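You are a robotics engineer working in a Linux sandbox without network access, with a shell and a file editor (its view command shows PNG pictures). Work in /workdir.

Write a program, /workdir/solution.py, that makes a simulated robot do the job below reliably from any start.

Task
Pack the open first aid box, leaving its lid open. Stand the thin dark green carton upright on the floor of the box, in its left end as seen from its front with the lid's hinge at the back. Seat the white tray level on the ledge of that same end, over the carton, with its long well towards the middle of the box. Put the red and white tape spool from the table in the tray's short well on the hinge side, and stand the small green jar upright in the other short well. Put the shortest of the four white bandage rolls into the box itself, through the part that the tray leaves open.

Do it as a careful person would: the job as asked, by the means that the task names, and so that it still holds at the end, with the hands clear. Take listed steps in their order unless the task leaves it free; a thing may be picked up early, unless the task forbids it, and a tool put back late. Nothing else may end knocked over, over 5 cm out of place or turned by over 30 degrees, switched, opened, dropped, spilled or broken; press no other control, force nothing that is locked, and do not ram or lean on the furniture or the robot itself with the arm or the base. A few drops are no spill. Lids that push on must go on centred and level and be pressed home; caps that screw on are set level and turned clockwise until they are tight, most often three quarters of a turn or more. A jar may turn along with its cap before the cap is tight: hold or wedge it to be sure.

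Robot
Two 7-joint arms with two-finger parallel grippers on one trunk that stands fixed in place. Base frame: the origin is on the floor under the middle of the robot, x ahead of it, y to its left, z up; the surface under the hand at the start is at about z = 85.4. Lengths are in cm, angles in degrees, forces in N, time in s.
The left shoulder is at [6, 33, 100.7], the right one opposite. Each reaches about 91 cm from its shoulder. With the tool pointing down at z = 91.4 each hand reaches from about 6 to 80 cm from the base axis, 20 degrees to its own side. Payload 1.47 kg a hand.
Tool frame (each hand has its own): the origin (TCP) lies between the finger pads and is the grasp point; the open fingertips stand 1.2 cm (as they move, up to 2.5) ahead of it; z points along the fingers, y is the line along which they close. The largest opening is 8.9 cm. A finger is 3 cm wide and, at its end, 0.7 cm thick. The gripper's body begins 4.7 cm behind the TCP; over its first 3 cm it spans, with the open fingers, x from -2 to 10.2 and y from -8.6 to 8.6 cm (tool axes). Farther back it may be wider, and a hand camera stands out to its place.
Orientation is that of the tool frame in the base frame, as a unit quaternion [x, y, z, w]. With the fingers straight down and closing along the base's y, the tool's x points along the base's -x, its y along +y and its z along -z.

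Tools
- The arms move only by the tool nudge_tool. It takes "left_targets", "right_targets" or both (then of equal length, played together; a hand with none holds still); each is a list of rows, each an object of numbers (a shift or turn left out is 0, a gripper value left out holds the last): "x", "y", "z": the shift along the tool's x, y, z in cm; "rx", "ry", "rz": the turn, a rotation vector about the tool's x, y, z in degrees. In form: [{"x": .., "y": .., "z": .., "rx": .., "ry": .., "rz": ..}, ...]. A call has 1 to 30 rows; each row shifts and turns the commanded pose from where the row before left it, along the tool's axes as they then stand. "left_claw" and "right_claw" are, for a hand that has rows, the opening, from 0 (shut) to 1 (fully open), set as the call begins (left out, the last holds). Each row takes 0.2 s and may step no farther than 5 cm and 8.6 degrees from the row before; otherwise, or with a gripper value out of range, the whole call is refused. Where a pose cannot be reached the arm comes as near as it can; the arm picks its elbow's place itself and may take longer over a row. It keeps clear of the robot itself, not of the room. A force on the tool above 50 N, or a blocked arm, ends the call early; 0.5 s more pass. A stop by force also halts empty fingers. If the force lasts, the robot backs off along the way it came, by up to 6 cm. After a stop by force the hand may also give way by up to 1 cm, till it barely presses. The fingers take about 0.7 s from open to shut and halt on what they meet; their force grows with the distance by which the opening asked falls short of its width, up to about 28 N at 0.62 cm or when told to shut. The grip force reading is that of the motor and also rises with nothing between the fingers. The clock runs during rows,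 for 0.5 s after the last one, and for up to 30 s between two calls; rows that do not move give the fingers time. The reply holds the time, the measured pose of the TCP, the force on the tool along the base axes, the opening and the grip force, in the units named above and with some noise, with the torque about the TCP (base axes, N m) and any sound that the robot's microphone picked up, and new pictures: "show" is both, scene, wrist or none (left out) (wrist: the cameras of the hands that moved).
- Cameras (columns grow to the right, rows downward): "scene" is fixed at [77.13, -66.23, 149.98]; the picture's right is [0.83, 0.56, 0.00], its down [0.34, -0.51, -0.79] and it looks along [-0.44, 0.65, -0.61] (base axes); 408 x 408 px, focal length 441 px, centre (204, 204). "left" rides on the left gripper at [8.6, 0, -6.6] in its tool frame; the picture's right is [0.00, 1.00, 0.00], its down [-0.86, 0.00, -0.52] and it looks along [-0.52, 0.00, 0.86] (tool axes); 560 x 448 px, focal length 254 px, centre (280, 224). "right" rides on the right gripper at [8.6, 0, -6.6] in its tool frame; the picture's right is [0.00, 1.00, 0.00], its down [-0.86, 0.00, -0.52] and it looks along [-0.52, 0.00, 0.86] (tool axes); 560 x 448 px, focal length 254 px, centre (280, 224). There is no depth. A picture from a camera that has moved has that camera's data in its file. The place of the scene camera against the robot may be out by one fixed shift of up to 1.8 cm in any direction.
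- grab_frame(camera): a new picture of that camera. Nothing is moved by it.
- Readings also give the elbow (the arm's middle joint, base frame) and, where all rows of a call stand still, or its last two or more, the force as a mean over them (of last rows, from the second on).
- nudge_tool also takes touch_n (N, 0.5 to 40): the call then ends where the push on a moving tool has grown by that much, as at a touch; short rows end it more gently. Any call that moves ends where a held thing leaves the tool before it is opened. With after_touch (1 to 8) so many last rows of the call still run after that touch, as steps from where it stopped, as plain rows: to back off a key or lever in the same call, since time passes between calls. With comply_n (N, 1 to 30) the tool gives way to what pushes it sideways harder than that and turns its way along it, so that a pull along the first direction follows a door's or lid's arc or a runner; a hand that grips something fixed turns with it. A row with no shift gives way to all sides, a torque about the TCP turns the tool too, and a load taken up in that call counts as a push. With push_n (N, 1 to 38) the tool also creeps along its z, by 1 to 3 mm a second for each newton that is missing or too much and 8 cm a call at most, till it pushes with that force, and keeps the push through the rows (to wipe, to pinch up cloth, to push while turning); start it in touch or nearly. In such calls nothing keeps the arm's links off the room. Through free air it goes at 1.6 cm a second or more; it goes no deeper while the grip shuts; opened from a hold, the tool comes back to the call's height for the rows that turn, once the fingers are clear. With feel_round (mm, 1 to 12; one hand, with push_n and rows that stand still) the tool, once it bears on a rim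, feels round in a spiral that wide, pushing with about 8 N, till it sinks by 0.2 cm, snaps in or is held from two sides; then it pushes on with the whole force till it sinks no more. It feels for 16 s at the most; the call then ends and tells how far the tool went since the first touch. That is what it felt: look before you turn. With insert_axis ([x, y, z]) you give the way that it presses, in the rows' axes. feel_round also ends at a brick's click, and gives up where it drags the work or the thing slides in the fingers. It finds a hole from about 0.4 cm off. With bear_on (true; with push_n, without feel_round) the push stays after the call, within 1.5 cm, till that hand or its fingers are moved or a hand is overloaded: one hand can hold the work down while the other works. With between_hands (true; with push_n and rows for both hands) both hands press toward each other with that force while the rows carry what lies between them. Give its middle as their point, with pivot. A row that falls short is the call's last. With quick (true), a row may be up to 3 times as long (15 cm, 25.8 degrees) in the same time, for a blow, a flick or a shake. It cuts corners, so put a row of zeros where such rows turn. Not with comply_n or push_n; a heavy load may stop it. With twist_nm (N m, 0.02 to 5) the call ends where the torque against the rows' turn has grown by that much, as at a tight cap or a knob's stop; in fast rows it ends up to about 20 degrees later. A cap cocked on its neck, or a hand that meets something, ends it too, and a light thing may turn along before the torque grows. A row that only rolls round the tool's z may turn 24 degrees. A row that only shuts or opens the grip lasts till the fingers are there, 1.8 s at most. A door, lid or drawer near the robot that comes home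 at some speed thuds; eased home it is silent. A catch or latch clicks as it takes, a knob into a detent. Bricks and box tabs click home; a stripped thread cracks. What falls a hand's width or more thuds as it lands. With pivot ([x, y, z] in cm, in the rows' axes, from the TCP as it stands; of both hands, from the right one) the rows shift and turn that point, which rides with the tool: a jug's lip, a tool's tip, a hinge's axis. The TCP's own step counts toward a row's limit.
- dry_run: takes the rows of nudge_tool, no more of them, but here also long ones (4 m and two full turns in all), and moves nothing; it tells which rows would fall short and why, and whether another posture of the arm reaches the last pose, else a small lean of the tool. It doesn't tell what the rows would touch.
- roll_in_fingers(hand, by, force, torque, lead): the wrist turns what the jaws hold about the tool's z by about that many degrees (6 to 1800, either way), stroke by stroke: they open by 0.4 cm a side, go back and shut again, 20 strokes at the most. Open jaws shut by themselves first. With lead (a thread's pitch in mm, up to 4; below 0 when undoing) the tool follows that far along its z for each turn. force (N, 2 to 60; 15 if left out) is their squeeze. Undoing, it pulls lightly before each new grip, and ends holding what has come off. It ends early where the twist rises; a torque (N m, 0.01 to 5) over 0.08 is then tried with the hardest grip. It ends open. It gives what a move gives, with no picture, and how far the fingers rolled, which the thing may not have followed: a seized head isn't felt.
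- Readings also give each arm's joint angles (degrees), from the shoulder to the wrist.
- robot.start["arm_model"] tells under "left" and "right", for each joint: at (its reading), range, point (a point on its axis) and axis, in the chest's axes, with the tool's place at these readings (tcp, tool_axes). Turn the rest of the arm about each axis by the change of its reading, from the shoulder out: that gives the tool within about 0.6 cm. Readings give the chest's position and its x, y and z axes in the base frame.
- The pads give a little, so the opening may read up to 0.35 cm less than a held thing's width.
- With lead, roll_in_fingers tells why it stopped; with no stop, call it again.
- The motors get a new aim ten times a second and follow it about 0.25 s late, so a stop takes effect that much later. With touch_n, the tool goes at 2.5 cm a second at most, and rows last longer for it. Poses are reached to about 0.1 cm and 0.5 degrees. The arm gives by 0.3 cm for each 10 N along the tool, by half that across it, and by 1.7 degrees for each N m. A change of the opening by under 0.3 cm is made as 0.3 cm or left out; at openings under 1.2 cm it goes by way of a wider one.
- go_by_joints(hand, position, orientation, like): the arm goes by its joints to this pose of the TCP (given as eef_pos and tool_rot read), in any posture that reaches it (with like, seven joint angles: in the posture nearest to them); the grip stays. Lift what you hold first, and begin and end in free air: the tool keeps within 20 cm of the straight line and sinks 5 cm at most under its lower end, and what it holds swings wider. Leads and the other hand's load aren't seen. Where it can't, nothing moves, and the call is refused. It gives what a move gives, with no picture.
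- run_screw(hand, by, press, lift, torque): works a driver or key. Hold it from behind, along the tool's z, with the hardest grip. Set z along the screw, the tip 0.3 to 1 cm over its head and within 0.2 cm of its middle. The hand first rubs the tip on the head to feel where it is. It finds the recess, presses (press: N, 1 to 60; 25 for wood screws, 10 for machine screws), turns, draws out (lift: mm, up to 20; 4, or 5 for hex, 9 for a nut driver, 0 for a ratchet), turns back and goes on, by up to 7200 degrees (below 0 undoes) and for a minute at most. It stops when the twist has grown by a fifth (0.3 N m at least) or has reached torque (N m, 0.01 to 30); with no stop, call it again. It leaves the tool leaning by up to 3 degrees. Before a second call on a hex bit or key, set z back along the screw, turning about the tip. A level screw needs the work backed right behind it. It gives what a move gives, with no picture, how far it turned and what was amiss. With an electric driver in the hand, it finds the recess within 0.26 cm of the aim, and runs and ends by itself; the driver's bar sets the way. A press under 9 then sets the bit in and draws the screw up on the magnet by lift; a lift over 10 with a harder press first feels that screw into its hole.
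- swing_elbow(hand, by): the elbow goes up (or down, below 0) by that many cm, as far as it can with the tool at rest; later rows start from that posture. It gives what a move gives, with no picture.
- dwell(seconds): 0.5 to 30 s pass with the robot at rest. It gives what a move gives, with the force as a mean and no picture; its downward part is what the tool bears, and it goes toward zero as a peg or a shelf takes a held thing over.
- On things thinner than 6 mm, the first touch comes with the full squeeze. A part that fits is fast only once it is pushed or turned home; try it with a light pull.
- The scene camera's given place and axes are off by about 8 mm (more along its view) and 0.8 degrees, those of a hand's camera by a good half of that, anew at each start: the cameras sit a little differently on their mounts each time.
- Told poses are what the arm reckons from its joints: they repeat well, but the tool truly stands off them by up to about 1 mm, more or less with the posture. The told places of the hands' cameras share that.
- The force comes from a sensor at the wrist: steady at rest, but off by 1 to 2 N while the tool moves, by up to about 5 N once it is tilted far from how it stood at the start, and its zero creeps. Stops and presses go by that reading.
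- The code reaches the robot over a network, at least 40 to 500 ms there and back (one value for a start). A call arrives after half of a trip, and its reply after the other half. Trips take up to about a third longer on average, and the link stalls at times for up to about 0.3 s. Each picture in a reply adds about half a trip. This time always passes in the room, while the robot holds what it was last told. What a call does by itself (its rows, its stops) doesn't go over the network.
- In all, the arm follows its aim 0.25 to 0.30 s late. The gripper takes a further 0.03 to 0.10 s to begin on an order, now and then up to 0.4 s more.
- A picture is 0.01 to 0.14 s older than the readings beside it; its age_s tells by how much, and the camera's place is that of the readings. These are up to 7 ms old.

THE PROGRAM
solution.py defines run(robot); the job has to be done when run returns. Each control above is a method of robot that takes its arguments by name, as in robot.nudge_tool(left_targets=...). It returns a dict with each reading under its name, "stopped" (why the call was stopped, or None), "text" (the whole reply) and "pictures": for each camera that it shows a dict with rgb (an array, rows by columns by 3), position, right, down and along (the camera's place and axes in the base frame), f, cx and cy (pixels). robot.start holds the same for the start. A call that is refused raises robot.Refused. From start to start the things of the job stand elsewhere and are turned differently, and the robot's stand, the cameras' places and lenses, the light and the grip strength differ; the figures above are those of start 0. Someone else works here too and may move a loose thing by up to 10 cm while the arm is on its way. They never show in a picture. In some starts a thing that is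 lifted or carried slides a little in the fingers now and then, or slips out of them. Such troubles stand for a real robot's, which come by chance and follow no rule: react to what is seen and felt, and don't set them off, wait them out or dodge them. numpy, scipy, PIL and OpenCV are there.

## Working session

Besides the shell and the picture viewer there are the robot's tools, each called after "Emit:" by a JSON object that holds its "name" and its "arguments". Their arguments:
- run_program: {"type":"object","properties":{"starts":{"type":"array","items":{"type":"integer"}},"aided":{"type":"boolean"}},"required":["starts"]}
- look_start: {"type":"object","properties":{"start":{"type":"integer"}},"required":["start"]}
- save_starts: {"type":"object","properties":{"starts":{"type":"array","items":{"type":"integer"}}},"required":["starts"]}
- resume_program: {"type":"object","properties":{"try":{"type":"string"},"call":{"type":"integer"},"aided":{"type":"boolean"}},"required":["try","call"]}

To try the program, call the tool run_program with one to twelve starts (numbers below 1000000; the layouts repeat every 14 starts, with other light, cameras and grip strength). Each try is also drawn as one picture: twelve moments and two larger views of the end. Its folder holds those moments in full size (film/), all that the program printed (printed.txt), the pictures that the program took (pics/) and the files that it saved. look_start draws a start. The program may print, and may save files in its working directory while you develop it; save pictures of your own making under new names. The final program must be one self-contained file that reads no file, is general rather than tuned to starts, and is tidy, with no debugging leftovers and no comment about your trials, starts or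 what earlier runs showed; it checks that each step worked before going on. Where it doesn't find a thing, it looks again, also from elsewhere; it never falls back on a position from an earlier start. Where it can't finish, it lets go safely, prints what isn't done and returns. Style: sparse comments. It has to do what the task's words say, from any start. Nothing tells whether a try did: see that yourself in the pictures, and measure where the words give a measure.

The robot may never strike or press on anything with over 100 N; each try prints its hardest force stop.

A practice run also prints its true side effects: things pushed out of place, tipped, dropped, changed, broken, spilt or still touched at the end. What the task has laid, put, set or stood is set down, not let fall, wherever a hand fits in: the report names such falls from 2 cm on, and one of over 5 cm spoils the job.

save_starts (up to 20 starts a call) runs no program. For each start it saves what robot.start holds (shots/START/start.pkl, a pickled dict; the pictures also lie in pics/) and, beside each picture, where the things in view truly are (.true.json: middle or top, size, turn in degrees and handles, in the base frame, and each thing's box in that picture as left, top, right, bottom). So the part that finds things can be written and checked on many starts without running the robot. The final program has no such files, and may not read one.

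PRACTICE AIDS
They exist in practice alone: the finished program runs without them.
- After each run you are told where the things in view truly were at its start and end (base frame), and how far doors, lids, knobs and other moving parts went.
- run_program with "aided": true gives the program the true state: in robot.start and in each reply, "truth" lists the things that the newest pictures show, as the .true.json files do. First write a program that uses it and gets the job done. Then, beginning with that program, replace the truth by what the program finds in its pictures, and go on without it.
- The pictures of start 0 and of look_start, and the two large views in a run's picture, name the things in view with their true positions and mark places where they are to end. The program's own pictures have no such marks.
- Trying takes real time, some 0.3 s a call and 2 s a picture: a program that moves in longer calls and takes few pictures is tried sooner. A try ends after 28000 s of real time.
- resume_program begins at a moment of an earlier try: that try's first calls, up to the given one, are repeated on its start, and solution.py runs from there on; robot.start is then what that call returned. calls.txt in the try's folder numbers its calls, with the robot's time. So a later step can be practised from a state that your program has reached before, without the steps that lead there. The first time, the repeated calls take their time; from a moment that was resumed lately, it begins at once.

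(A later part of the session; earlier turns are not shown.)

```bash
cd /workdir/dev; ls; wc -l p*.py; cat p1_geom.py
```

```text
aided1.py
ba.py
common.py
explib.py
learn.py
ml.py
mock.py
mp.py
p1_geom.py
p2_vision.py
p3_arm.py
p4_job.py
t1.py
t10.py
t11.py
t2.py
t3.py
t4.py
t5.py
t6.py
t7.py
t8.py
t9.py
t_roll.py
t_roll2.py
v
vv.py
  177 p1_geom.py
  429 p2_vision.py
  106 p3_arm.py
  487 p4_job.py
 1199 total
"""Packs the open first aid box: carton, tray, tape spool, jar and the shortest bandage roll.

Lengths are in cm and angles in degrees; poses are 4 x 4 matrices in the base frame.
"""
from collections import namedtuple
from copy import copy
from itertools import product

import cv2
import numpy as np
from scipy.optimize import least_squares
from scipy.spatial import cKDTree
from scipy.spatial.transform import Rotation

inv, norm = np.linalg.inv, np.linalg.norm


class Trouble(Exception):
    """A step did not go as planned."""


# ---------------------------------------------------------------- poses

def shift(x=0.0, y=0.0, z=0.0):
    pose = np.eye(4)
    pose[:3, 3] = x, y, z
    return pose


def turn(x=0.0, y=0.0, z=0.0):
    pose = np.eye(4)
    pose[:3, :3] = cv2.Rodrigues(np.radians(np.array([x, y, z], float)))[0]
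    return pose


def flat(x, y, z, yaw):
    return shift(x, y, z) @ turn(z=yaw)


def apply(pose, points):
    return np.asarray(points, float) @ pose[:3, :3].T + pose[:3, 3]


def rotvec(pose):
    return Rotation.from_matrix(pose[:3, :3]).as_rotvec(degrees=True)


def heading(vector):
    return np.degrees(np.arctan2(vector[1], vector[0]))


def tilt(pose):
    return np.degrees(np.arccos(np.clip(pose[2, 2], -1, 1)))


def wrap(angle):
    return (angle + 180) % 360 - 180


def unit(vectors):
    return vectors / np.maximum(norm(vectors, axis=-1, keepdims=True), 1e-9)


def apart(a, b):
    return norm(a[:3, 3] - b[:3, 3])


def pointing(point, yaw, pitch):
    """Tool pose with the fingers down; a positive pitch raises the camera's side."""
    return flat(*point, yaw) @ turn(x=180) @ turn(y=pitch)


# ---------------------------------------------------------------- shapes
# The box's frame lies under its middle, x to its right end and y to the hinge.
# Every other thing has its frame in its middle; the tray's x points to its long well.

FLOOR, LEDGE, RIM = 0.3, 9.25, 12.6
LID = shift(0, 9.0, 12.4) @ turn(x=65)
HALF = {'carton': (3.27, 1.08, 3.08), 'tray': (6.33, 7.4, 1.57), 'spool': (2.1, 2.1, 1.35),
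        'jar': (2.15, 2.15, 2.7), 'roll': (3.35, 1.3, 1.25), 'blue carton': (3.1, 3.5, 3.3)}
ROUND = ('spool', 'jar')
TRAY_SEAT = shift(-6.3, 0, LEDGE + 1.57)
TRAY_FLOOR = -1.27
CARTON_PLACE = -6.3, 0, FLOOR + HALF['carton'][2]
WELLS = {'spool': (-1.6, 3.55, TRAY_FLOOR + HALF['spool'][2]), 'jar': (-1.6, -3.45, TRAY_FLOOR + HALF['jar'][2])}
TRAY_WALLS = [((0, 7.2, 0), (6.2, 0.2, 1.57)), ((0, -7.2, 0), (6.2, 0.2, 1.57)),
              ((6.15, 0, 0), (0.2, 7.3, 1.57)), ((-6.0, 0, 0), (0.25, 7.3, 1.57)),
              ((2.65, 0, -0.15), (0.12, 7.2, 1.42)), ((-1.7, 0, -0.2), (4.4, 0.12, 1.37))]


def corners(half, centre=(0, 0, 0)):
    return np.array(list(product((-1, 1), repeat=3))) * half + centre


def circle(radius, z, count=36):
    angle = np.arange(count) * 2 * np.pi / count
    return np.c_[radius * np.cos(angle), radius * np.sin(angle), np.full(count, z)]


SOLID = {name: np.array(list(product((-1, 0, 1), (-1, 0, 1), (-1, 1)))) * half for name, half in HALF.items()}
SOLID.update(
    box=corners((13.7, 8.3, RIM / 2), (0, 0, RIM / 2)),
    spool=np.r_[circle(2.1, -1.35), circle(2.1, 1.35)],
    jar=np.r_[circle(1.7, -2.7), circle(2.11, -2.15), circle(2.11, -0.3), circle(1.76, 2.65)],
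    roll=np.r_[apply(turn(y=90), np.r_[circle(1.3, -2, 16), circle(1.3, 2, 16)]), corners((3.35, 1.4, 0.05))])


def outside(*excess):
    """Signed distance from a block, given how far the points lie beyond it along each axis."""
    excess = np.array(excess)
    return norm(np.maximum(excess, 0), axis=0) + np.minimum(excess.max(0), 0)


def block_distance(points, half, centre=(0, 0, 0)):
    return outside(*(abs(points - centre) - half).T)


def beyond_ledge(points):
    """How far points in the box's frame lie outside the ledge's inner edge, seen from above."""
    y = abs(points[..., 1])
    x = abs(points[..., 0]) + 0.89 * np.minimum(y / 6.79, 1) ** 2
    return outside(x - 10.02, y - 4.65) - 2.14


def box_distance(points):
    out, z = beyond_ledge(points), points[:, 2]
    lid = apply(inv(LID), points)
    return np.min([outside(np.maximum(0.045 * (z - LEDGE) - out, out - 0.6), z - LEDGE),
                   outside(abs(out - 1.05) - 0.45, abs(z - 10.8) - 1.8),
                   block_distance(lid, (14, 9.1, 3.6), (0, 9.1, -3.1)),
                   block_distance(lid, (3.8, 1.2, 1.5), (0, 17.2, 1.3))], axis=0)


def thing_distance(name, points):
    if name == 'box':
        return box_distance(points)
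    if name == 'tray':
        return np.min([block_distance(points, half, centre) for centre, half in TRAY_WALLS], axis=0)
    if name in ROUND:
        return outside(norm(points[:, :2], axis=1) - HALF[name][0], abs(points[:, 2]) - HALF[name][2])
    return block_distance(points, HALF[name])


def fingertip(opening):
    """How far the fingertips stand ahead of the TCP."""
    return np.sqrt(5.5 ** 2 - (opening / 2 - 0.9) ** 2) - 3.0


def finger_parts(opening):
    """Pad, backing and linkage of both fingers, as point sets in the tool's frame."""
    tip, y = fingertip(opening), opening / 2
    angle = np.arcsin((y - 0.9) / 5.5) + 0.53
    knuckle = np.array([3.5 + 5.35 * np.sin(angle), -9.1 + 5.35 * np.cos(angle)])
    joint = np.array([y + 2.9, tip - 5.5])
    link = [joint, (joint + knuckle) / 2, knuckle, (knuckle + (4.8, -9)) / 2, (1.4, -7.6)]
    parts = [list(product((-1.5, 0, 1.5), (y, y + 0.7), tip - np.array([0, 1.4, 2.8, 4.2]))),
             list(product((-0.95, 0.95), (y + 0.7, y + 1.4), tip - np.array([1.1, 2.6, 4.1]))),
             [(x, *p) for x in (-0.8, 0.8) for p in link] + list(product((-1.5, 1.5), (y + 0.4, y + 1.8), [tip - 4.3]))]
    return [np.array(part) * (1, side, 1) for part in parts for side in (1, -1)]


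def hand_body():
    section = circle(1, 0, 24)[:, :2]
    section = np.sign(section) * abs(section) ** 0.75
    levels = -np.array([4.7, 5.5, 6.5, 7.5, 8.5, 9.5, 10.5, 11.5, 13, 15, 18, 21, 25])
    rings = [np.c_[section * (np.interp(-z, (4.7, 6, 13, 18, 21), (2.3, 3.1, 3.8, 3.8, 4.6)),
                              np.interp(-z, (4.7, 5.5), (4.5, 5.1))), np.full(24, z)] for z in levels]
    camera = apply(shift(9.3, 0, -7.9) @ turn(y=-31), corners((1.4, 1.4, 1.4)))
    bracket = [np.linspace((3.6, y, -11.6), (8, y, -8.6), 7) for y in (-0.5, 0.5)]
    return np.vstack(rings + [camera] + bracket)


HAND_BODY, OPEN = hand_body(), 8.9


def hand_points(opening):
    return np.vstack(finger_parts(opening) + [HAND_BODY])
```

```bash
cd /workdir/dev; cat p2_vision.py
```

```text
# ---------------------------------------------------------------- pictures

def blur(image, sigma):
    return cv2.GaussianBlur(image, (0, 0), sigma)


def disc(radius):
    return cv2.getStructuringElement(cv2.MORPH_ELLIPSE, (2 * int(radius) + 1,) * 2)


def ramp(values, zero, one):
    return np.clip((values - zero) / (one - zero), 0, 1)


def sample(image, pixels):
    return cv2.remap(image, pixels.astype(np.float32), None, cv2.INTER_LINEAR)


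class Camera:
    """What is learnt about a hand's camera: how it sits on its mount, and its white balance."""

    def __init__(self):
        self.mount = np.eye(4)
        self.gain = None


class Picture:
    def __init__(self, shot, camera, tool, opening):
        self.camera, self.tool = camera, tool
        self.raw = shot['rgb'].astype(np.float32)
        self.told = shift(*shot['position'])
        self.told[:3, :3] = np.c_[shot['right'], shot['down'], shot['along']]
        self.focal, self.centre = shot['f'], np.array([shot['cx'], shot['cy']]) - 0.5
        self.fingers = [apply(tool, part) for part in finger_parts(opening)]
        self.channels = {}
        self.mask_hand()

    def mask_hand(self):
        self.free = np.zeros(self.raw.shape[:2], np.uint8)
        self.free[2:-32, 2:-2] = 1
        self.free = self.without(self.fingers, 4).free

    @property
    def pose(self):
        return self.told @ self.camera.mount

    def project(self, points):
        seen = apply(inv(self.pose), points)
        return seen[..., :2] / np.maximum(seen[..., 2:], 0.5) * self.focal + self.centre

    def at_height(self, pixel, z):
        ray = self.pose[:3, :3] @ np.r_[pixel - self.centre, self.focal]
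        return self.pose[:3, 3] + ray * (z - self.pose[2, 3]) / min(ray[2], -1)

    def scale(self, pose):
        """Pixels per cm at that place."""
        return self.focal / max((inv(self.pose) @ pose)[2, 3], 3)

    def shows(self, points):
        return sample(self.free, self.project(points)[None]).mean()

    def without(self, solids, margin=3):
        """The same picture with all that lies behind these point sets left out."""
        covered = np.zeros_like(self.free)
        for points in solids:
            cv2.fillConvexPoly(covered, cv2.convexHull(self.project(points).round().astype(np.int32)), 1)
        other = copy(self)
        other.free = self.free & ~cv2.dilate(covered, disc(margin))
        return other

    def channel(self, name):
        if name not in self.channels:
            self.channels[name] = CHANNELS[name](*cv2.split(self.raw * self.camera.gain.astype(np.float32)))
        return self.channels[name]


def wood_gain(raw):
    """Gains that bring the table's wood to a standard colour."""
    r, g, b = cv2.split(blur(raw, 2))
    wood = raw[(r > 1.15 * b) & (g > 1.15 * b) & (r > 0.85 * g) & (g > 35)]
    return np.array([0.9, 0.75, 0.45]) / np.percentile(wood, 65, axis=0) if len(wood) > 2000 else np.full(3, 1 / 170)


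def ratio(a, b):
    return np.log((blur(a, 1) + 0.04) / (blur(b, 1) + 0.04))


def lightness(r, g, b):
    return 2.5 * np.log((r + g + b) / 3 + 0.1)


def greenness(r, g, b):
    """Zero for wood, white and grey alike."""
    return (ratio(g, r) + 0.33 * ratio(g, b)) * ramp(ratio(g, b), 0.08, 0.2)


def dark_green(r, g, b):
    """With the print filled in."""
    value = 0.35 * ramp((r + g + b) / 3, 0.7, 0.1) + 0.25 * ramp(greenness(r, g, b), 0.02, 0.3)
    return cv2.morphologyEx(value, cv2.MORPH_CLOSE, disc(5))


CHANNELS = {
    'light': lightness,
    'white': lambda r, g, b: 1.5 * ramp((b - 0.55 * r) / (b + 0.25), 0, 0.5),
    'green': greenness,
    'dark green': dark_green,
    'red': lambda r, g, b: 0.6 * ramp(ratio(r, g), 0.25, 1.0),
    'blue': lambda r, g, b: 0.5 * ramp(ratio(b, r), -0.04, 0.2) * ramp(g, 0.1, 0.2),
    'tint': lambda r, g, b: ratio(b, r),
}
COLOUR = {'carton': 'dark green', 'jar': 'dark green', 'spool': 'red', 'roll': 'white', 'tray': 'white',
          'blue carton': 'blue'}


# ---------------------------------------------------------------- outlines
# An outline runs anticlockwise; its sign is 1 where the channel is brighter inside.

def quarter(length, width, radius, bow):
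    arc = np.radians(np.linspace(0, 90, 9))
    y = np.r_[np.linspace(0.25, width - radius, 9)[:-1], width - radius * (1 - np.sin(arc)), np.full(16, width)]
    x = np.r_[np.full(8, length), length - radius * (1 - np.cos(arc)), np.linspace(length - radius, 0.25, 17)[1:]]
    return np.c_[x - bow * (y / width) ** 2 * np.minimum(x / (length - radius), 1), y]


def left_end(*shape):
    return np.r_[quarter(*shape)[::-1] * (-1, 1), -quarter(*shape)]


def edge(z, *lines):
    """Points and tangents of level lines."""
    lines = [np.c_[line, np.full(len(line), z)] for line in lines]
    return np.vstack(lines), np.vstack([unit(np.gradient(line, axis=0)) for line in lines])


def box_ring(z, *shape):
    return edge(z, left_end(*shape), -left_end(*shape))


def tray_ring(z, back, front, width, radius):
    return edge(z, left_end(back + front, width, radius, 0.89) + (front, 0),
                np.linspace((front, 0.3 - width), (front, width - 0.3), 25))


RIM_OUTSIDE = box_ring(12.29, 13.67, 8.29, 2.98, 0.9)
RIM_INSIDE = box_ring(12.03, 13.02, 7.65, 2.69, 0.91)
BOX_BANDS = [(box_ring(9.32, 12.7, 7.32, 2.48, 0.89), 1), (box_ring(9.25, 12.16, 6.79, 2.14, 0.89), -1),
             (box_ring(0.44, 11.76, 6.37, 1.88, 0.9), 1), (box_ring(0.05, 11.21, 5.84, 1.56, 0.89), -1)]
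TRAY_OUTSIDE = tray_ring(1.57, 6.29, 6.37, 7.42, 2.53)
TRAY_INSIDE = tray_ring(1.57, 6.09, 6.17, 7.2, 2.38)
TRAY_BOTTOM = tray_ring(-1.24, 5.77, 5.86, 6.88, 2.21)
TRAY_CROSS_WALL = edge(1.32, np.linspace((2.76, -6.6), (2.76, 6.6), 22), np.linspace((2.55, 6.6), (2.55, -6.6), 22))
TRAY_MIDDLE_WALL = edge(1.12, np.linspace((2.2, 0.13), (-5.5, 0.13), 18), np.linspace((-5.5, -0.13), (2.2, -0.13), 18))


def inward(ring, eye):
    """How far the eye stands inside each point's wall."""
    return np.cross(ring[1], eye - ring[0])[:, 2]


def only(ring, keep):
    return ring[0][keep], ring[1][keep]


def box_edges(eye):
    edges = [(RIM_OUTSIDE, 'white', 1), (RIM_INSIDE, 'light', -1)]
    for ring, sign in BOX_BANDS:
        at_rim = ring[0] + (eye - ring[0]) * (RIM - ring[0][0, 2]) / max(eye[2] - ring[0][0, 2], 1)
        edges.append((only(ring, beyond_ledge(at_rim) < 0.6), 'light', sign))
    return edges


def tray_edges(eye):
    return [(only(TRAY_OUTSIDE, inward(TRAY_OUTSIDE, eye) > -1), 'white', 1),
            (only(TRAY_INSIDE, inward(TRAY_INSIDE, eye) > 1), 'light', -1),
            (only(TRAY_BOTTOM, inward(TRAY_BOTTOM, eye) > 1), 'light', 1),
            (TRAY_CROSS_WALL, 'light', 1), (TRAY_MIDDLE_WALL, 'light', 1)]


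def rectangle(z, length, width):
    ends = np.array([(1, -1), (1, 1), (-1, 1), (-1, -1), (1, -1)]) * (length, width)
    return edge(z, *(np.linspace(a, b, 14)[1:-1] for a, b in zip(ends, ends[1:])))


def finger_edges():
    lines = np.array([[(-1.4, -4.44, -1.8), (-1.4, -4.44, 0.8)], [(-1.1, -4.5, 1.1), (1.1, -4.5, 1.1)],
                      [(1.45, -4.7, 1.1), (1.45, -5.0, 1.1)], [(1.45, -5.24, 0.9), (1.45, -5.24, 0.2)]])
    lines = [np.linspace(*ends, 6) for ends in np.r_[lines, lines[:, ::-1] * (1, -1, 1)]]
    return [((line, unit(np.gradient(line, axis=0))), 'light', -1) for line in lines]


def silhouette(vertices, eye, count=56):
    right = unit(np.cross((0.01, 0.02, 1), eye))
    seen = (vertices - eye) @ np.c_[right, np.cross(unit(eye), right), -unit(eye)]
    seen = (seen[:, :2] / np.maximum(seen[:, 2:], 0.5)).astype(np.float32)
    order = cv2.convexHull(seen, returnPoints=False).ravel()
    order = np.r_[order, order[0]]
    length = np.r_[0, np.cumsum(norm(np.diff(seen[order], axis=0), axis=1))]
    place = np.interp((np.arange(count) + 0.5) / count * length[-1], length, np.arange(len(order)))
    start, end = vertices[order[place.astype(int)]], vertices[order[place.astype(int) + 1]]
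    return start + (end - start) * (place % 1)[:, None], unit(end - start)


def edges_of(name, eye):
    """Outlines of a thing as seen from the eye, each with its channel and sign."""
    if name == 'fingers':
        return finger_edges()
    if name == 'box':
        return box_edges(eye)
    if name == 'tray':
        return tray_edges(eye)
    if name == 'blue carton':
        return [(rectangle(3.3, 3.1, 3.5), 'blue', 1)]
    solid = circle(1.77, np.copysign(1.31, eye[2])) if name == 'spool' else SOLID[name]
    return [(silhouette(solid, eye), COLOUR[name], 1)]


# ---------------------------------------------------------------- fitting

class Match:
    """A thing's edges in one picture, sought within `reach` cm of where the pose puts them."""

    def __init__(self, picture, name, pose, reach):
        self.picture, self.sought = picture, 0
        reach = np.clip(round(reach * picture.scale(pose)), 2, 24)
        across = np.arange(-reach - 1.5, reach + 1.6, 0.5)
        found = [np.zeros((0, 7))]
        for (points, tangents), channel, sign in edges_of(name, (inv(pose) @ picture.pose)[:3, 3]):
            if len(points):
                pixels = picture.project(apply(pose, points))
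                along = unit(picture.project(apply(pose, points + 0.01 * tangents)) - pixels)
                normals = along[:, ::-1] * (1, -1)
                lines = pixels[:, None] + normals[:, None] * across[:, None]
                profile = np.mean([sample(picture.channel(channel), lines + along[:, None] * side)
                                   for side in (-1.5, -0.5, 0.5, 1.5)], axis=0)
                free = sample(picture.free, lines) > 0
                slope = sign * (profile[:, 4:] - profile[:, :-4]) * (free[:, 4:] & free[:, :-4])
                peak = slope[:, 1:-1].argmax(axis=1) + 1
                before, top, after = (slope[np.arange(len(peak)), peak + i] for i in (-1, 0, 1))
                offset = across[peak + 2] + 0.25 * (before - after) / np.minimum(before - 2 * top + after, -1e-4)
                shown = free[:, len(across) // 2 - 4] & free[:, len(across) // 2 + 4]
                good = shown & (top > 0.05) & (top >= np.maximum(before, after)) & (np.minimum(before, after) > 0)
                found.append(np.c_[points, pixels + normals * offset[:, None], normals][good])
                self.sought += shown.sum()
        self.points, self.pixels, self.normals = np.split(np.vstack(found), (3, 5), axis=1)

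    def misses(self, pose):
        return ((self.picture.project(apply(pose, self.points)) - self.pixels) * self.normals).sum(axis=1)


def nudged(pose, change):
    """Shifts a pose along the base's axes and turns it about its own origin."""
    return shift(*pose[:3, 3] + change[:3]) @ turn(*change[3:]) @ shift(*-pose[:3, 3]) @ pose


def softened(misses, scale):
    return np.sign(misses) * np.sqrt(np.log1p((misses / scale) ** 2))


def support(pictures, name, pose):
    """The share of the thing's visible edges that lie where the pose puts them."""
    matches = [Match(picture, name, pose, 0.2) for picture in pictures]
    hits = [m.points[abs(m.misses(pose)) < max(1.2, 0.13 * m.picture.scale(pose)), 0] for m in matches]
    hits, sought = np.concatenate(hits + [[]]), max(sum(m.sought for m in matches), 25)
    if name == 'roll':
        # A longer roll fits as well, but only at one end.
        return min(len(hits), 9 * (hits > 3.2).sum(), 9 * (hits < -3.2).sum()) / sought
    return len(hits) / sought


def fit(pictures, name, pose, slack=(1, 1, 0, 0, 0, 15), reaches=(0.8, 0.4, 0.2)):
    """Moves the pose onto the edges; `slack` is how freely it may shift and turn."""
    change, slack = np.zeros(np.count_nonzero(slack)), np.diag(slack)[np.flatnonzero(slack)]
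    for reach in reaches:
        matches = [Match(picture, name, nudged(pose, change @ slack), reach) for picture in pictures]
        scales = [0.4 + 0.3 * reach * picture.scale(pose) for picture in pictures]

        def residuals(values):
            moved = nudged(pose, values @ slack)
            return np.concatenate([softened(m.misses(moved), scale) for m, scale in zip(matches, scales)] + [values])
        change = least_squares(residuals, change, max_nfev=10, xtol=1e-3).x
    return nudged(pose, change @ slack)


def best_fit(pictures, name, poses, slack, reaches=(0.6, 0.3, 0.2)):
    """Support and pose of the best of several fits."""
    fits = [fit(pictures, name, pose, slack, reaches) for pose in poses]
    return max(((support(pictures, name, pose), pose) for pose in fits), key=lambda result: result[0])


def calibrate(camera, pictures, box):
    """Fits the box's pose together with the way the camera sits on its mount."""
    rims, tips = [], []
    for picture in pictures:
        nearby = [box @ shift(x, y) for x, y in ((0, 0), (0.8, 0.8), (0.8, -0.8), (-0.8, 0.8), (-0.8, -0.8))]
        rims.append(Match(picture, 'box', best_fit([picture], 'box', nearby, (1, 1, 1, 1, 1, 3))[1], 0.2))
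        picture.free[:] = 1
        tips.append(Match(picture, 'fingers', fit([picture], 'fingers', picture.tool, np.ones(6)), 0.2))

    def residuals(values):
        camera.mount = nudged(np.eye(4), values[4:])
        return np.concatenate([m.misses(box @ flat(*values[:4])) for m in rims]
                              + [m.misses(m.picture.tool) for m in tips] + [3 * values[4:]] * 9)
    values = least_squares(residuals, np.zeros(10), loss='soft_l1').x
    camera.mount = nudged(np.eye(4), values[4:])
    for picture in pictures:
        picture.mask_hand()
    return box @ flat(*values[:4])


# ---------------------------------------------------------------- finding

def search_outline(picture, ring, z, yaws, count=4, density=2.5):
    """The likeliest level poses of a white outline whose frame lies at height z."""
    x, y = np.meshgrid(np.arange(5, 95, 1 / density), np.arange(-65, 55, 1 / density))
    grid = np.dstack([x, y, np.full_like(x, z + ring[0][0, 2])])
    pixels = picture.project(grid)
    plan = blur(sample(blur(picture.channel('white'), 1), pixels), 0.7)
    slope = np.dstack(np.gradient(plan)[::-1]) * cv2.erode(sample(picture.free, pixels), disc(2))[..., None]
    slope = (slope / (norm(slope, axis=2, keepdims=True) + 0.06)).astype(np.float32)
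    size = int(norm(ring[0][:, :2], axis=1).max() * density) + 2
    scores = []
    for yaw in yaws:
        cells = (apply(turn(z=yaw), ring[0])[:, :2] * density).round().astype(int) + size
        stamp = np.zeros((2 * size + 1, 2 * size + 1, 2), np.float32)
        np.add.at(stamp, (cells[:, 1], cells[:, 0]), apply(turn(z=yaw + 90), ring[1])[:, :2])
        scores.append(cv2.matchTemplate(slope, stamp, cv2.TM_CCORR))
    scores, poses = np.array(scores), []
    for _ in range(count):
        k, row, column = np.unravel_index(scores.argmax(), scores.shape)
        poses.append(flat(*grid[row + size, column + size, :2], z, yaws[k]))
        scores[abs(wrap(yaws - yaws[k])) < 40, max(row - 5, 0):row + 6, max(column - 5, 0):column + 6] = 0
    return poses


def search_blobs(picture, name, level, toppled):
    """Poses in which the thing could rest on that level, wherever its colour shows."""
    channel, threshold = {'spool': ('red', 0.2), 'blue carton': ('blue', 0.25)}.get(name, ('green', 0.07))
    mask = (blur(picture.channel(channel), 2.5) > threshold) & picture.free
    rests = [(HALF[name][2], turn(z=yaw)) for yaw in ((0,) if name in ROUND else range(0, 180, 30))]
    if toppled:
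        rests += [(HALF[name][1], turn(z=yaw) @ turn(x=90)) for yaw in range(0, 360 if name == 'jar' else 180, 45)]
    poses = []
    for left, top, width, height, area in cv2.connectedComponentsWithStats(mask)[2][1:]:
        for above, rest in rests:
            pose = shift(*picture.at_height(np.array([left + width / 2, top + height / 2]), level + above)) @ rest
            if name == 'spool':
                face = np.copysign(1.3, (inv(pose) @ picture.pose)[2, 3]) * pose[:3, 2]
                pose[:3, 3] = picture.at_height(picture.project(pose[:3, 3]), pose[2, 3] + face[2]) - face
            if 2.5 < area / picture.scale(pose) ** 2 < 130 and 15 < pose[0, 3] < 90 and abs(pose[1, 3]) < 60:
                poses.append(pose)
    return poses


def guesses(picture, name, level, toppled):
    if name == 'box':
        return search_outline(picture, RIM_OUTSIDE, level, np.arange(-180, 0, 3), 2)
    if name == 'tray':
        return search_outline(picture, TRAY_OUTSIDE, level + HALF[name][2], np.arange(0, 360, 5), 4)
    if name == 'roll':
        return search_outline(picture, rectangle(0, 3.35, 1.38), level + HALF[name][2], np.arange(-90, 90, 10), 4)
    return search_blobs(picture, name, level, toppled)


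def find(pictures, name, levels, toppled=False):
    """The pose that explains the pictures best, or None if the thing is not in them."""
    tried, best, least = [], None, 0.55
    for picture, level in product(pictures, levels):
        for guess in guesses(picture, name, level, toppled):
            if any(apart(guess, other) < 1 and abs(guess - other)[:3, :3].max() < 0.1 for other in tried):
                continue
            tried.append(guess)
            views = [p for p in pictures if p.shows(apply(guess, SOLID[name])) > 0.6]
            views = sorted(views, key=lambda p: apart(p.pose, guess))[:3]
            if views:
                pose = fit(views, name, guess, reaches=(1.4, 0.7, 0.3, 0.2))
                score = support(views, name, pose) - 0.08 * (tilt(pose) > 45) - 0.1 * (len(views) < len(pictures[:2]))
                if score > least:
                    best, least = pose, score
    return best


def shade(pictures, channel, points):
    return np.mean([sample(p.channel(channel), p.project(points)[None]) for p in pictures])


def hinge_at_back(pictures, box):
    """Turns the box's frame towards the lid, which has the red handle."""
    handle = apply(LID, list(product(np.arange(-6, 6, 0.3), np.arange(3, 10, 0.3), [-4.3])))
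    turned = box @ turn(z=180)
    gain = shade(pictures, 'red', apply(turned, handle)) - shade(pictures, 'red', apply(box, handle))
    return turned if gain > 0.06 else box


def top_by_print(pictures, carton):
    """Turns a lying carton's frame so that z points to its top, where the first white line of print is."""
    line = list(product(np.arange(-1.5, 1.6, 0.1), [1.1], np.arange(1.8, 2.4, 0.1)))
    return max((carton @ turn(y=angle) for angle in range(0, 360, 90)),
               key=lambda pose: shade(pictures, 'light', apply(pose, line)))


def plan_grid(pose, length, width, step):
    x, y = np.meshgrid(np.arange(-length, length, step), np.arange(-width, width, step))
    return apply(pose, np.dstack([x, y, np.zeros_like(x)]))


def roll_on_floor(picture, box):
    """Where a roll lies in the box, or None; it is bluer than the floor, through which the table shows."""
    grid = plan_grid(box @ shift(z=FLOOR + HALF['roll'][2]), 11.6, 6.2, 0.2)
    pixels = picture.project(grid)
    seen = sample(picture.free & ~picture.without([apply(box, BOX_BANDS[1][0][0])], 0).free, pixels) > 0
    if seen.sum() < 500:
        return None
    tint = sample(blur(picture.channel('tint'), 2), pixels)
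    bluer = (seen & (tint > np.percentile(tint[seen], 35) + 0.04)).astype(np.uint8)
    points = grid[cv2.morphologyEx(bluer, cv2.MORPH_OPEN, disc(4)) > 0]
    if len(points) < 120:
        return None
    return flat(*points.mean(axis=0), heading(np.linalg.eigh(np.cov(points[:, :2].T))[1][:, 1]))


def white_clutter(pictures, name, pose, table):
    """Points in the white things that lie around this one."""
    grid = plan_grid(shift(*pose[:2, 3], table + 1.3), 12, 12, 0.4)
    white = np.min([sample(p.channel('white') * p.free, p.project(grid)) for p in pictures], axis=0) > 0.6
    points = grid[cv2.erode(white.astype(np.uint8), disc(2)) > 0]
    return cKDTree(points[thing_distance(name, apply(inv(pose), points)) > 0.5])
```

```bash
cd /workdir/dev; cat p3_arm.py; cat vv.py
```

```text
# ---------------------------------------------------------------- arms

class Slipped(Trouble):
    """The held thing has left the fingers."""


class Arm:
    """Moves one hand; `readings` is shared and holds the robot's newest reply."""

    def __init__(self, robot, name, readings):
        self.robot, self.name, self.readings = robot, name, readings
        self.side = 1 if name == 'left' else -1
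        self.shoulder = np.add(readings['chest position'], robot.start['arm_model'][name]['point'][0])
        self.camera = Camera()

    @property
    def pose(self):
        pose = shift(*self.readings[f'{self.name}_eef_pos'])
        pose[:3, :3] = Rotation.from_quat(self.readings[f'{self.name}_tool_rot']).as_matrix()
        return pose

    @property
    def opening(self):
        return self.readings[f'{self.name}_gripper_width']

    @property
    def squeeze(self):
        return self.readings[f'{self.name}_finger_force']

    def picture(self):
        shot = self.robot.grab_frame(camera=self.name)['pictures'][self.name]
        return Picture(shot, self.camera, self.pose, self.opening)

    def split(self, pose):
        """Place, lean and the wrist's twist against the line from the shoulder."""
        axis = pose[:3, 2]
        lean = unit(np.array([axis[1], -axis[0]])) * (180 - tilt(pose))
        yaw = heading((turn(*-lean) @ pose)[:3, 0])
        return np.r_[pose[:3, 3], lean, wrap(yaw - heading(pose[:3, 3] - self.shoulder))]

    def join(self, parts):
        yaw = parts[5] + heading(parts[:3] - self.shoulder)
        return shift(*parts[:3]) @ turn(*parts[3:5]) @ pointing((0, 0, 0), yaw, 0)

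    def strain(self, pose):
        """Zero for an easy pose, growing towards the arm's limits, infinite beyond them."""
        axis = pose[:3, 2]
        flange = pose[:3, 3] - 24.7 * axis - self.shoulder
        stretch = norm(flange - 7.6 * unit(flange - axis * (flange @ axis)))
        twist, across = abs(self.split(pose)[5]), -self.side * pose[1, 3]
        if not 19 < stretch < 63.3 or twist > 150 or across > 24:
            return np.inf
        return max(stretch - 59, 25 - stretch, across - 16, 0) ** 2 / 12 + max(twist - 90, 0) ** 2 / 1800

    def between(self, start, end, step, swing=7.0):
        ends, count = (self.split(start), self.split(end)), 1
        while True:
            path = [self.join(parts) for parts in np.linspace(*ends, count + 1)]
            excess = max(max(apart(a, b) / step, norm(rotvec(inv(a) @ b)) / swing) for a, b in zip(path, path[1:]))
            excess = max(excess, abs(ends[1][5] - ends[0][5]) / count / 20)
            if excess <= 1 or count > 300:
                return path[1:]
            count = int(count * excess) + 1

    def nudge(self, rows, opening=None, **options):
        if opening is not None:
            options[f'{self.name}_claw'] = float(np.clip(opening / OPEN, 0, 1))
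        reply = self.robot.nudge_tool(**{f'{self.name}_targets': rows}, **options)
        self.readings.update(reply)
        if reply['stopped'] and 'left the tool' in reply['stopped']:
            raise Slipped('it slipped out of the fingers')
        return reply['stopped']

    def move(self, *stations, step=4.0, opening=None, touch=None):
        """Goes through the stations in straight lines; tells whether something stopped the hand."""
        path = [self.pose]
        for station in stations:
            if station is stations[-1] or not np.allclose(path[-1], station, atol=0.01):
                path += self.between(path[-1], station, step)
        steps = [inv(a) @ b for a, b in zip(path, path[1:])] + [np.eye(4)]
        rows = [dict(zip(('x', 'y', 'z', 'rx', 'ry', 'rz'), map(float, np.r_[s[:3, 3], rotvec(s)]))) for s in steps]
        options = {'touch_n': touch} if touch else {}
        return any(self.nudge(rows[i:i + 30], opening, **options) for i in range(0, len(rows), 30))

    def grip(self, opening):
        self.nudge([{'z': 0.0}] * 3, opening)

    def is_at(self, pose, within=0.6):
        return apart(self.pose, pose) < within and norm(rotvec(inv(pose) @ self.pose)) < 5 * within

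    def is_askew(self):
        return abs(self.readings[f'{self.name}_joint angles'][2]) > 65

    def straighten(self, pose):
        """Goes to a pose in free air with the elbow up; tells whether the robot took the order."""
        azimuth, twist = heading(pose[:3, 3] - self.shoulder), self.split(pose)[5]
        try:
            self.readings.update(self.robot.go_by_joints(
                hand=self.name, position=pose[:3, 3].tolist(),
                orientation=Rotation.from_matrix(pose[:3, :3]).as_quat().tolist(),
                like=[float(-self.side * azimuth), 0, 0, 90, 0, 80, float(self.side * twist)]))
        except self.robot.Refused:
            return False
        return True
import os; os.environ['OMP_NUM_THREADS']='1'
from common import *
import time,sys
for f_ in('p1_geom','p2_vision','p3_arm','p4_job'): exec(compile(open(f'/workdir/dev/{f_}.py').read(),f'/workdir/dev/{f_}.py','exec'))
np.set_printoptions(precision=2,suppress=True,linewidth=220); cv2.setNumThreads(1)
NAMES={'dark green carton':'carton','white tray':'tray','tape spool':'spool','green balm jar':'jar','short bandage roll':'roll','light blue carton':'blue carton'}
def poses(r):
    P={}
    for t in r['truth']:
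        if t['name']=='first aid box': P['box']=flat(*t['centre'][:2],t['foot_top_z'][0],t['yaw'])@shift(y=-.3)
        n=NAMES.get(t['name'])
        if n=='roll':
            c=np.array(t['corners'])[:,:2]; d=np.linalg.svd(c-c.mean(0))[2][0]; P[n]=flat(*t['centre'],heading(d))
        elif n: P[n]=flat(*t['centre'],t['yaw']+90*(n=='carton'))@shift(z=.2*(n=='jar'))
    return P
RUNS=sorted(glob.glob('/workdir/runs/00[89]_*'))
def loadrun(d,cal=True):
    L=pickle.load(open(d+'/log.pkl','rb')); C={'left':Camera(),'right':Camera()}; out=[]; P=poses(L[0][1])
    for t,r in L[1:]:
        (h,s),=r['pictures'].items()
        T=shift(*r[h+'_eef_pos']); T[:3,:3]=Rotation.from_quat(r[h+'_tool_rot']).as_matrix()
        p=Picture(s,C[h],T,r[h+'_gripper_width']); p.tag=t; p.hand=h; P={**P,**poses(r)}; p.P=P; p.seen=poses(r); out.append(p)
        if C[h].gain is None: C[h].gain=wood_gain(p.raw)
    if cal and os.path.exists(d+'/cal.pkl'):
        m,B=pickle.load(open(d+'/cal.pkl','rb'))
        for h in C: C[h].mount=m[h]
        for p in out: p.B=B; p.mask_hand()
    return out,C
def err(T,G):
    D=inv(G)@T; return np.r_[D[:3,3],rotvec(D)]
def draw(p,things,k=1,crop=None):
    im=np.clip(p.raw*p.camera.gain*200,0,255).astype('u1'); im[p.free==0]=im[p.free==0]//2+np.array([40,0,40],'u1')
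    im=cv2.resize(im,None,fx=k,fy=k,interpolation=cv2.INTER_CUBIC)
    for n,T in things:
        if T is None: continue
        for (pts,_),_,_ in edges_of(n,(inv(T)@p.pose)[:3,3]):
            for u in (p.project(apply(T,pts))+.5)*k: cv2.circle(im,tuple(np.clip(u,-9,9999).astype(int)),0 if k<2 else 1,(255,0,255),-1)
    if crop:
        c=(p.project(crop[0][:3,3])+.5)*k; im=cv2.getRectSubPix(im,(crop[1],crop[1]),tuple(map(float,c.round()+.5)))
    return im
```

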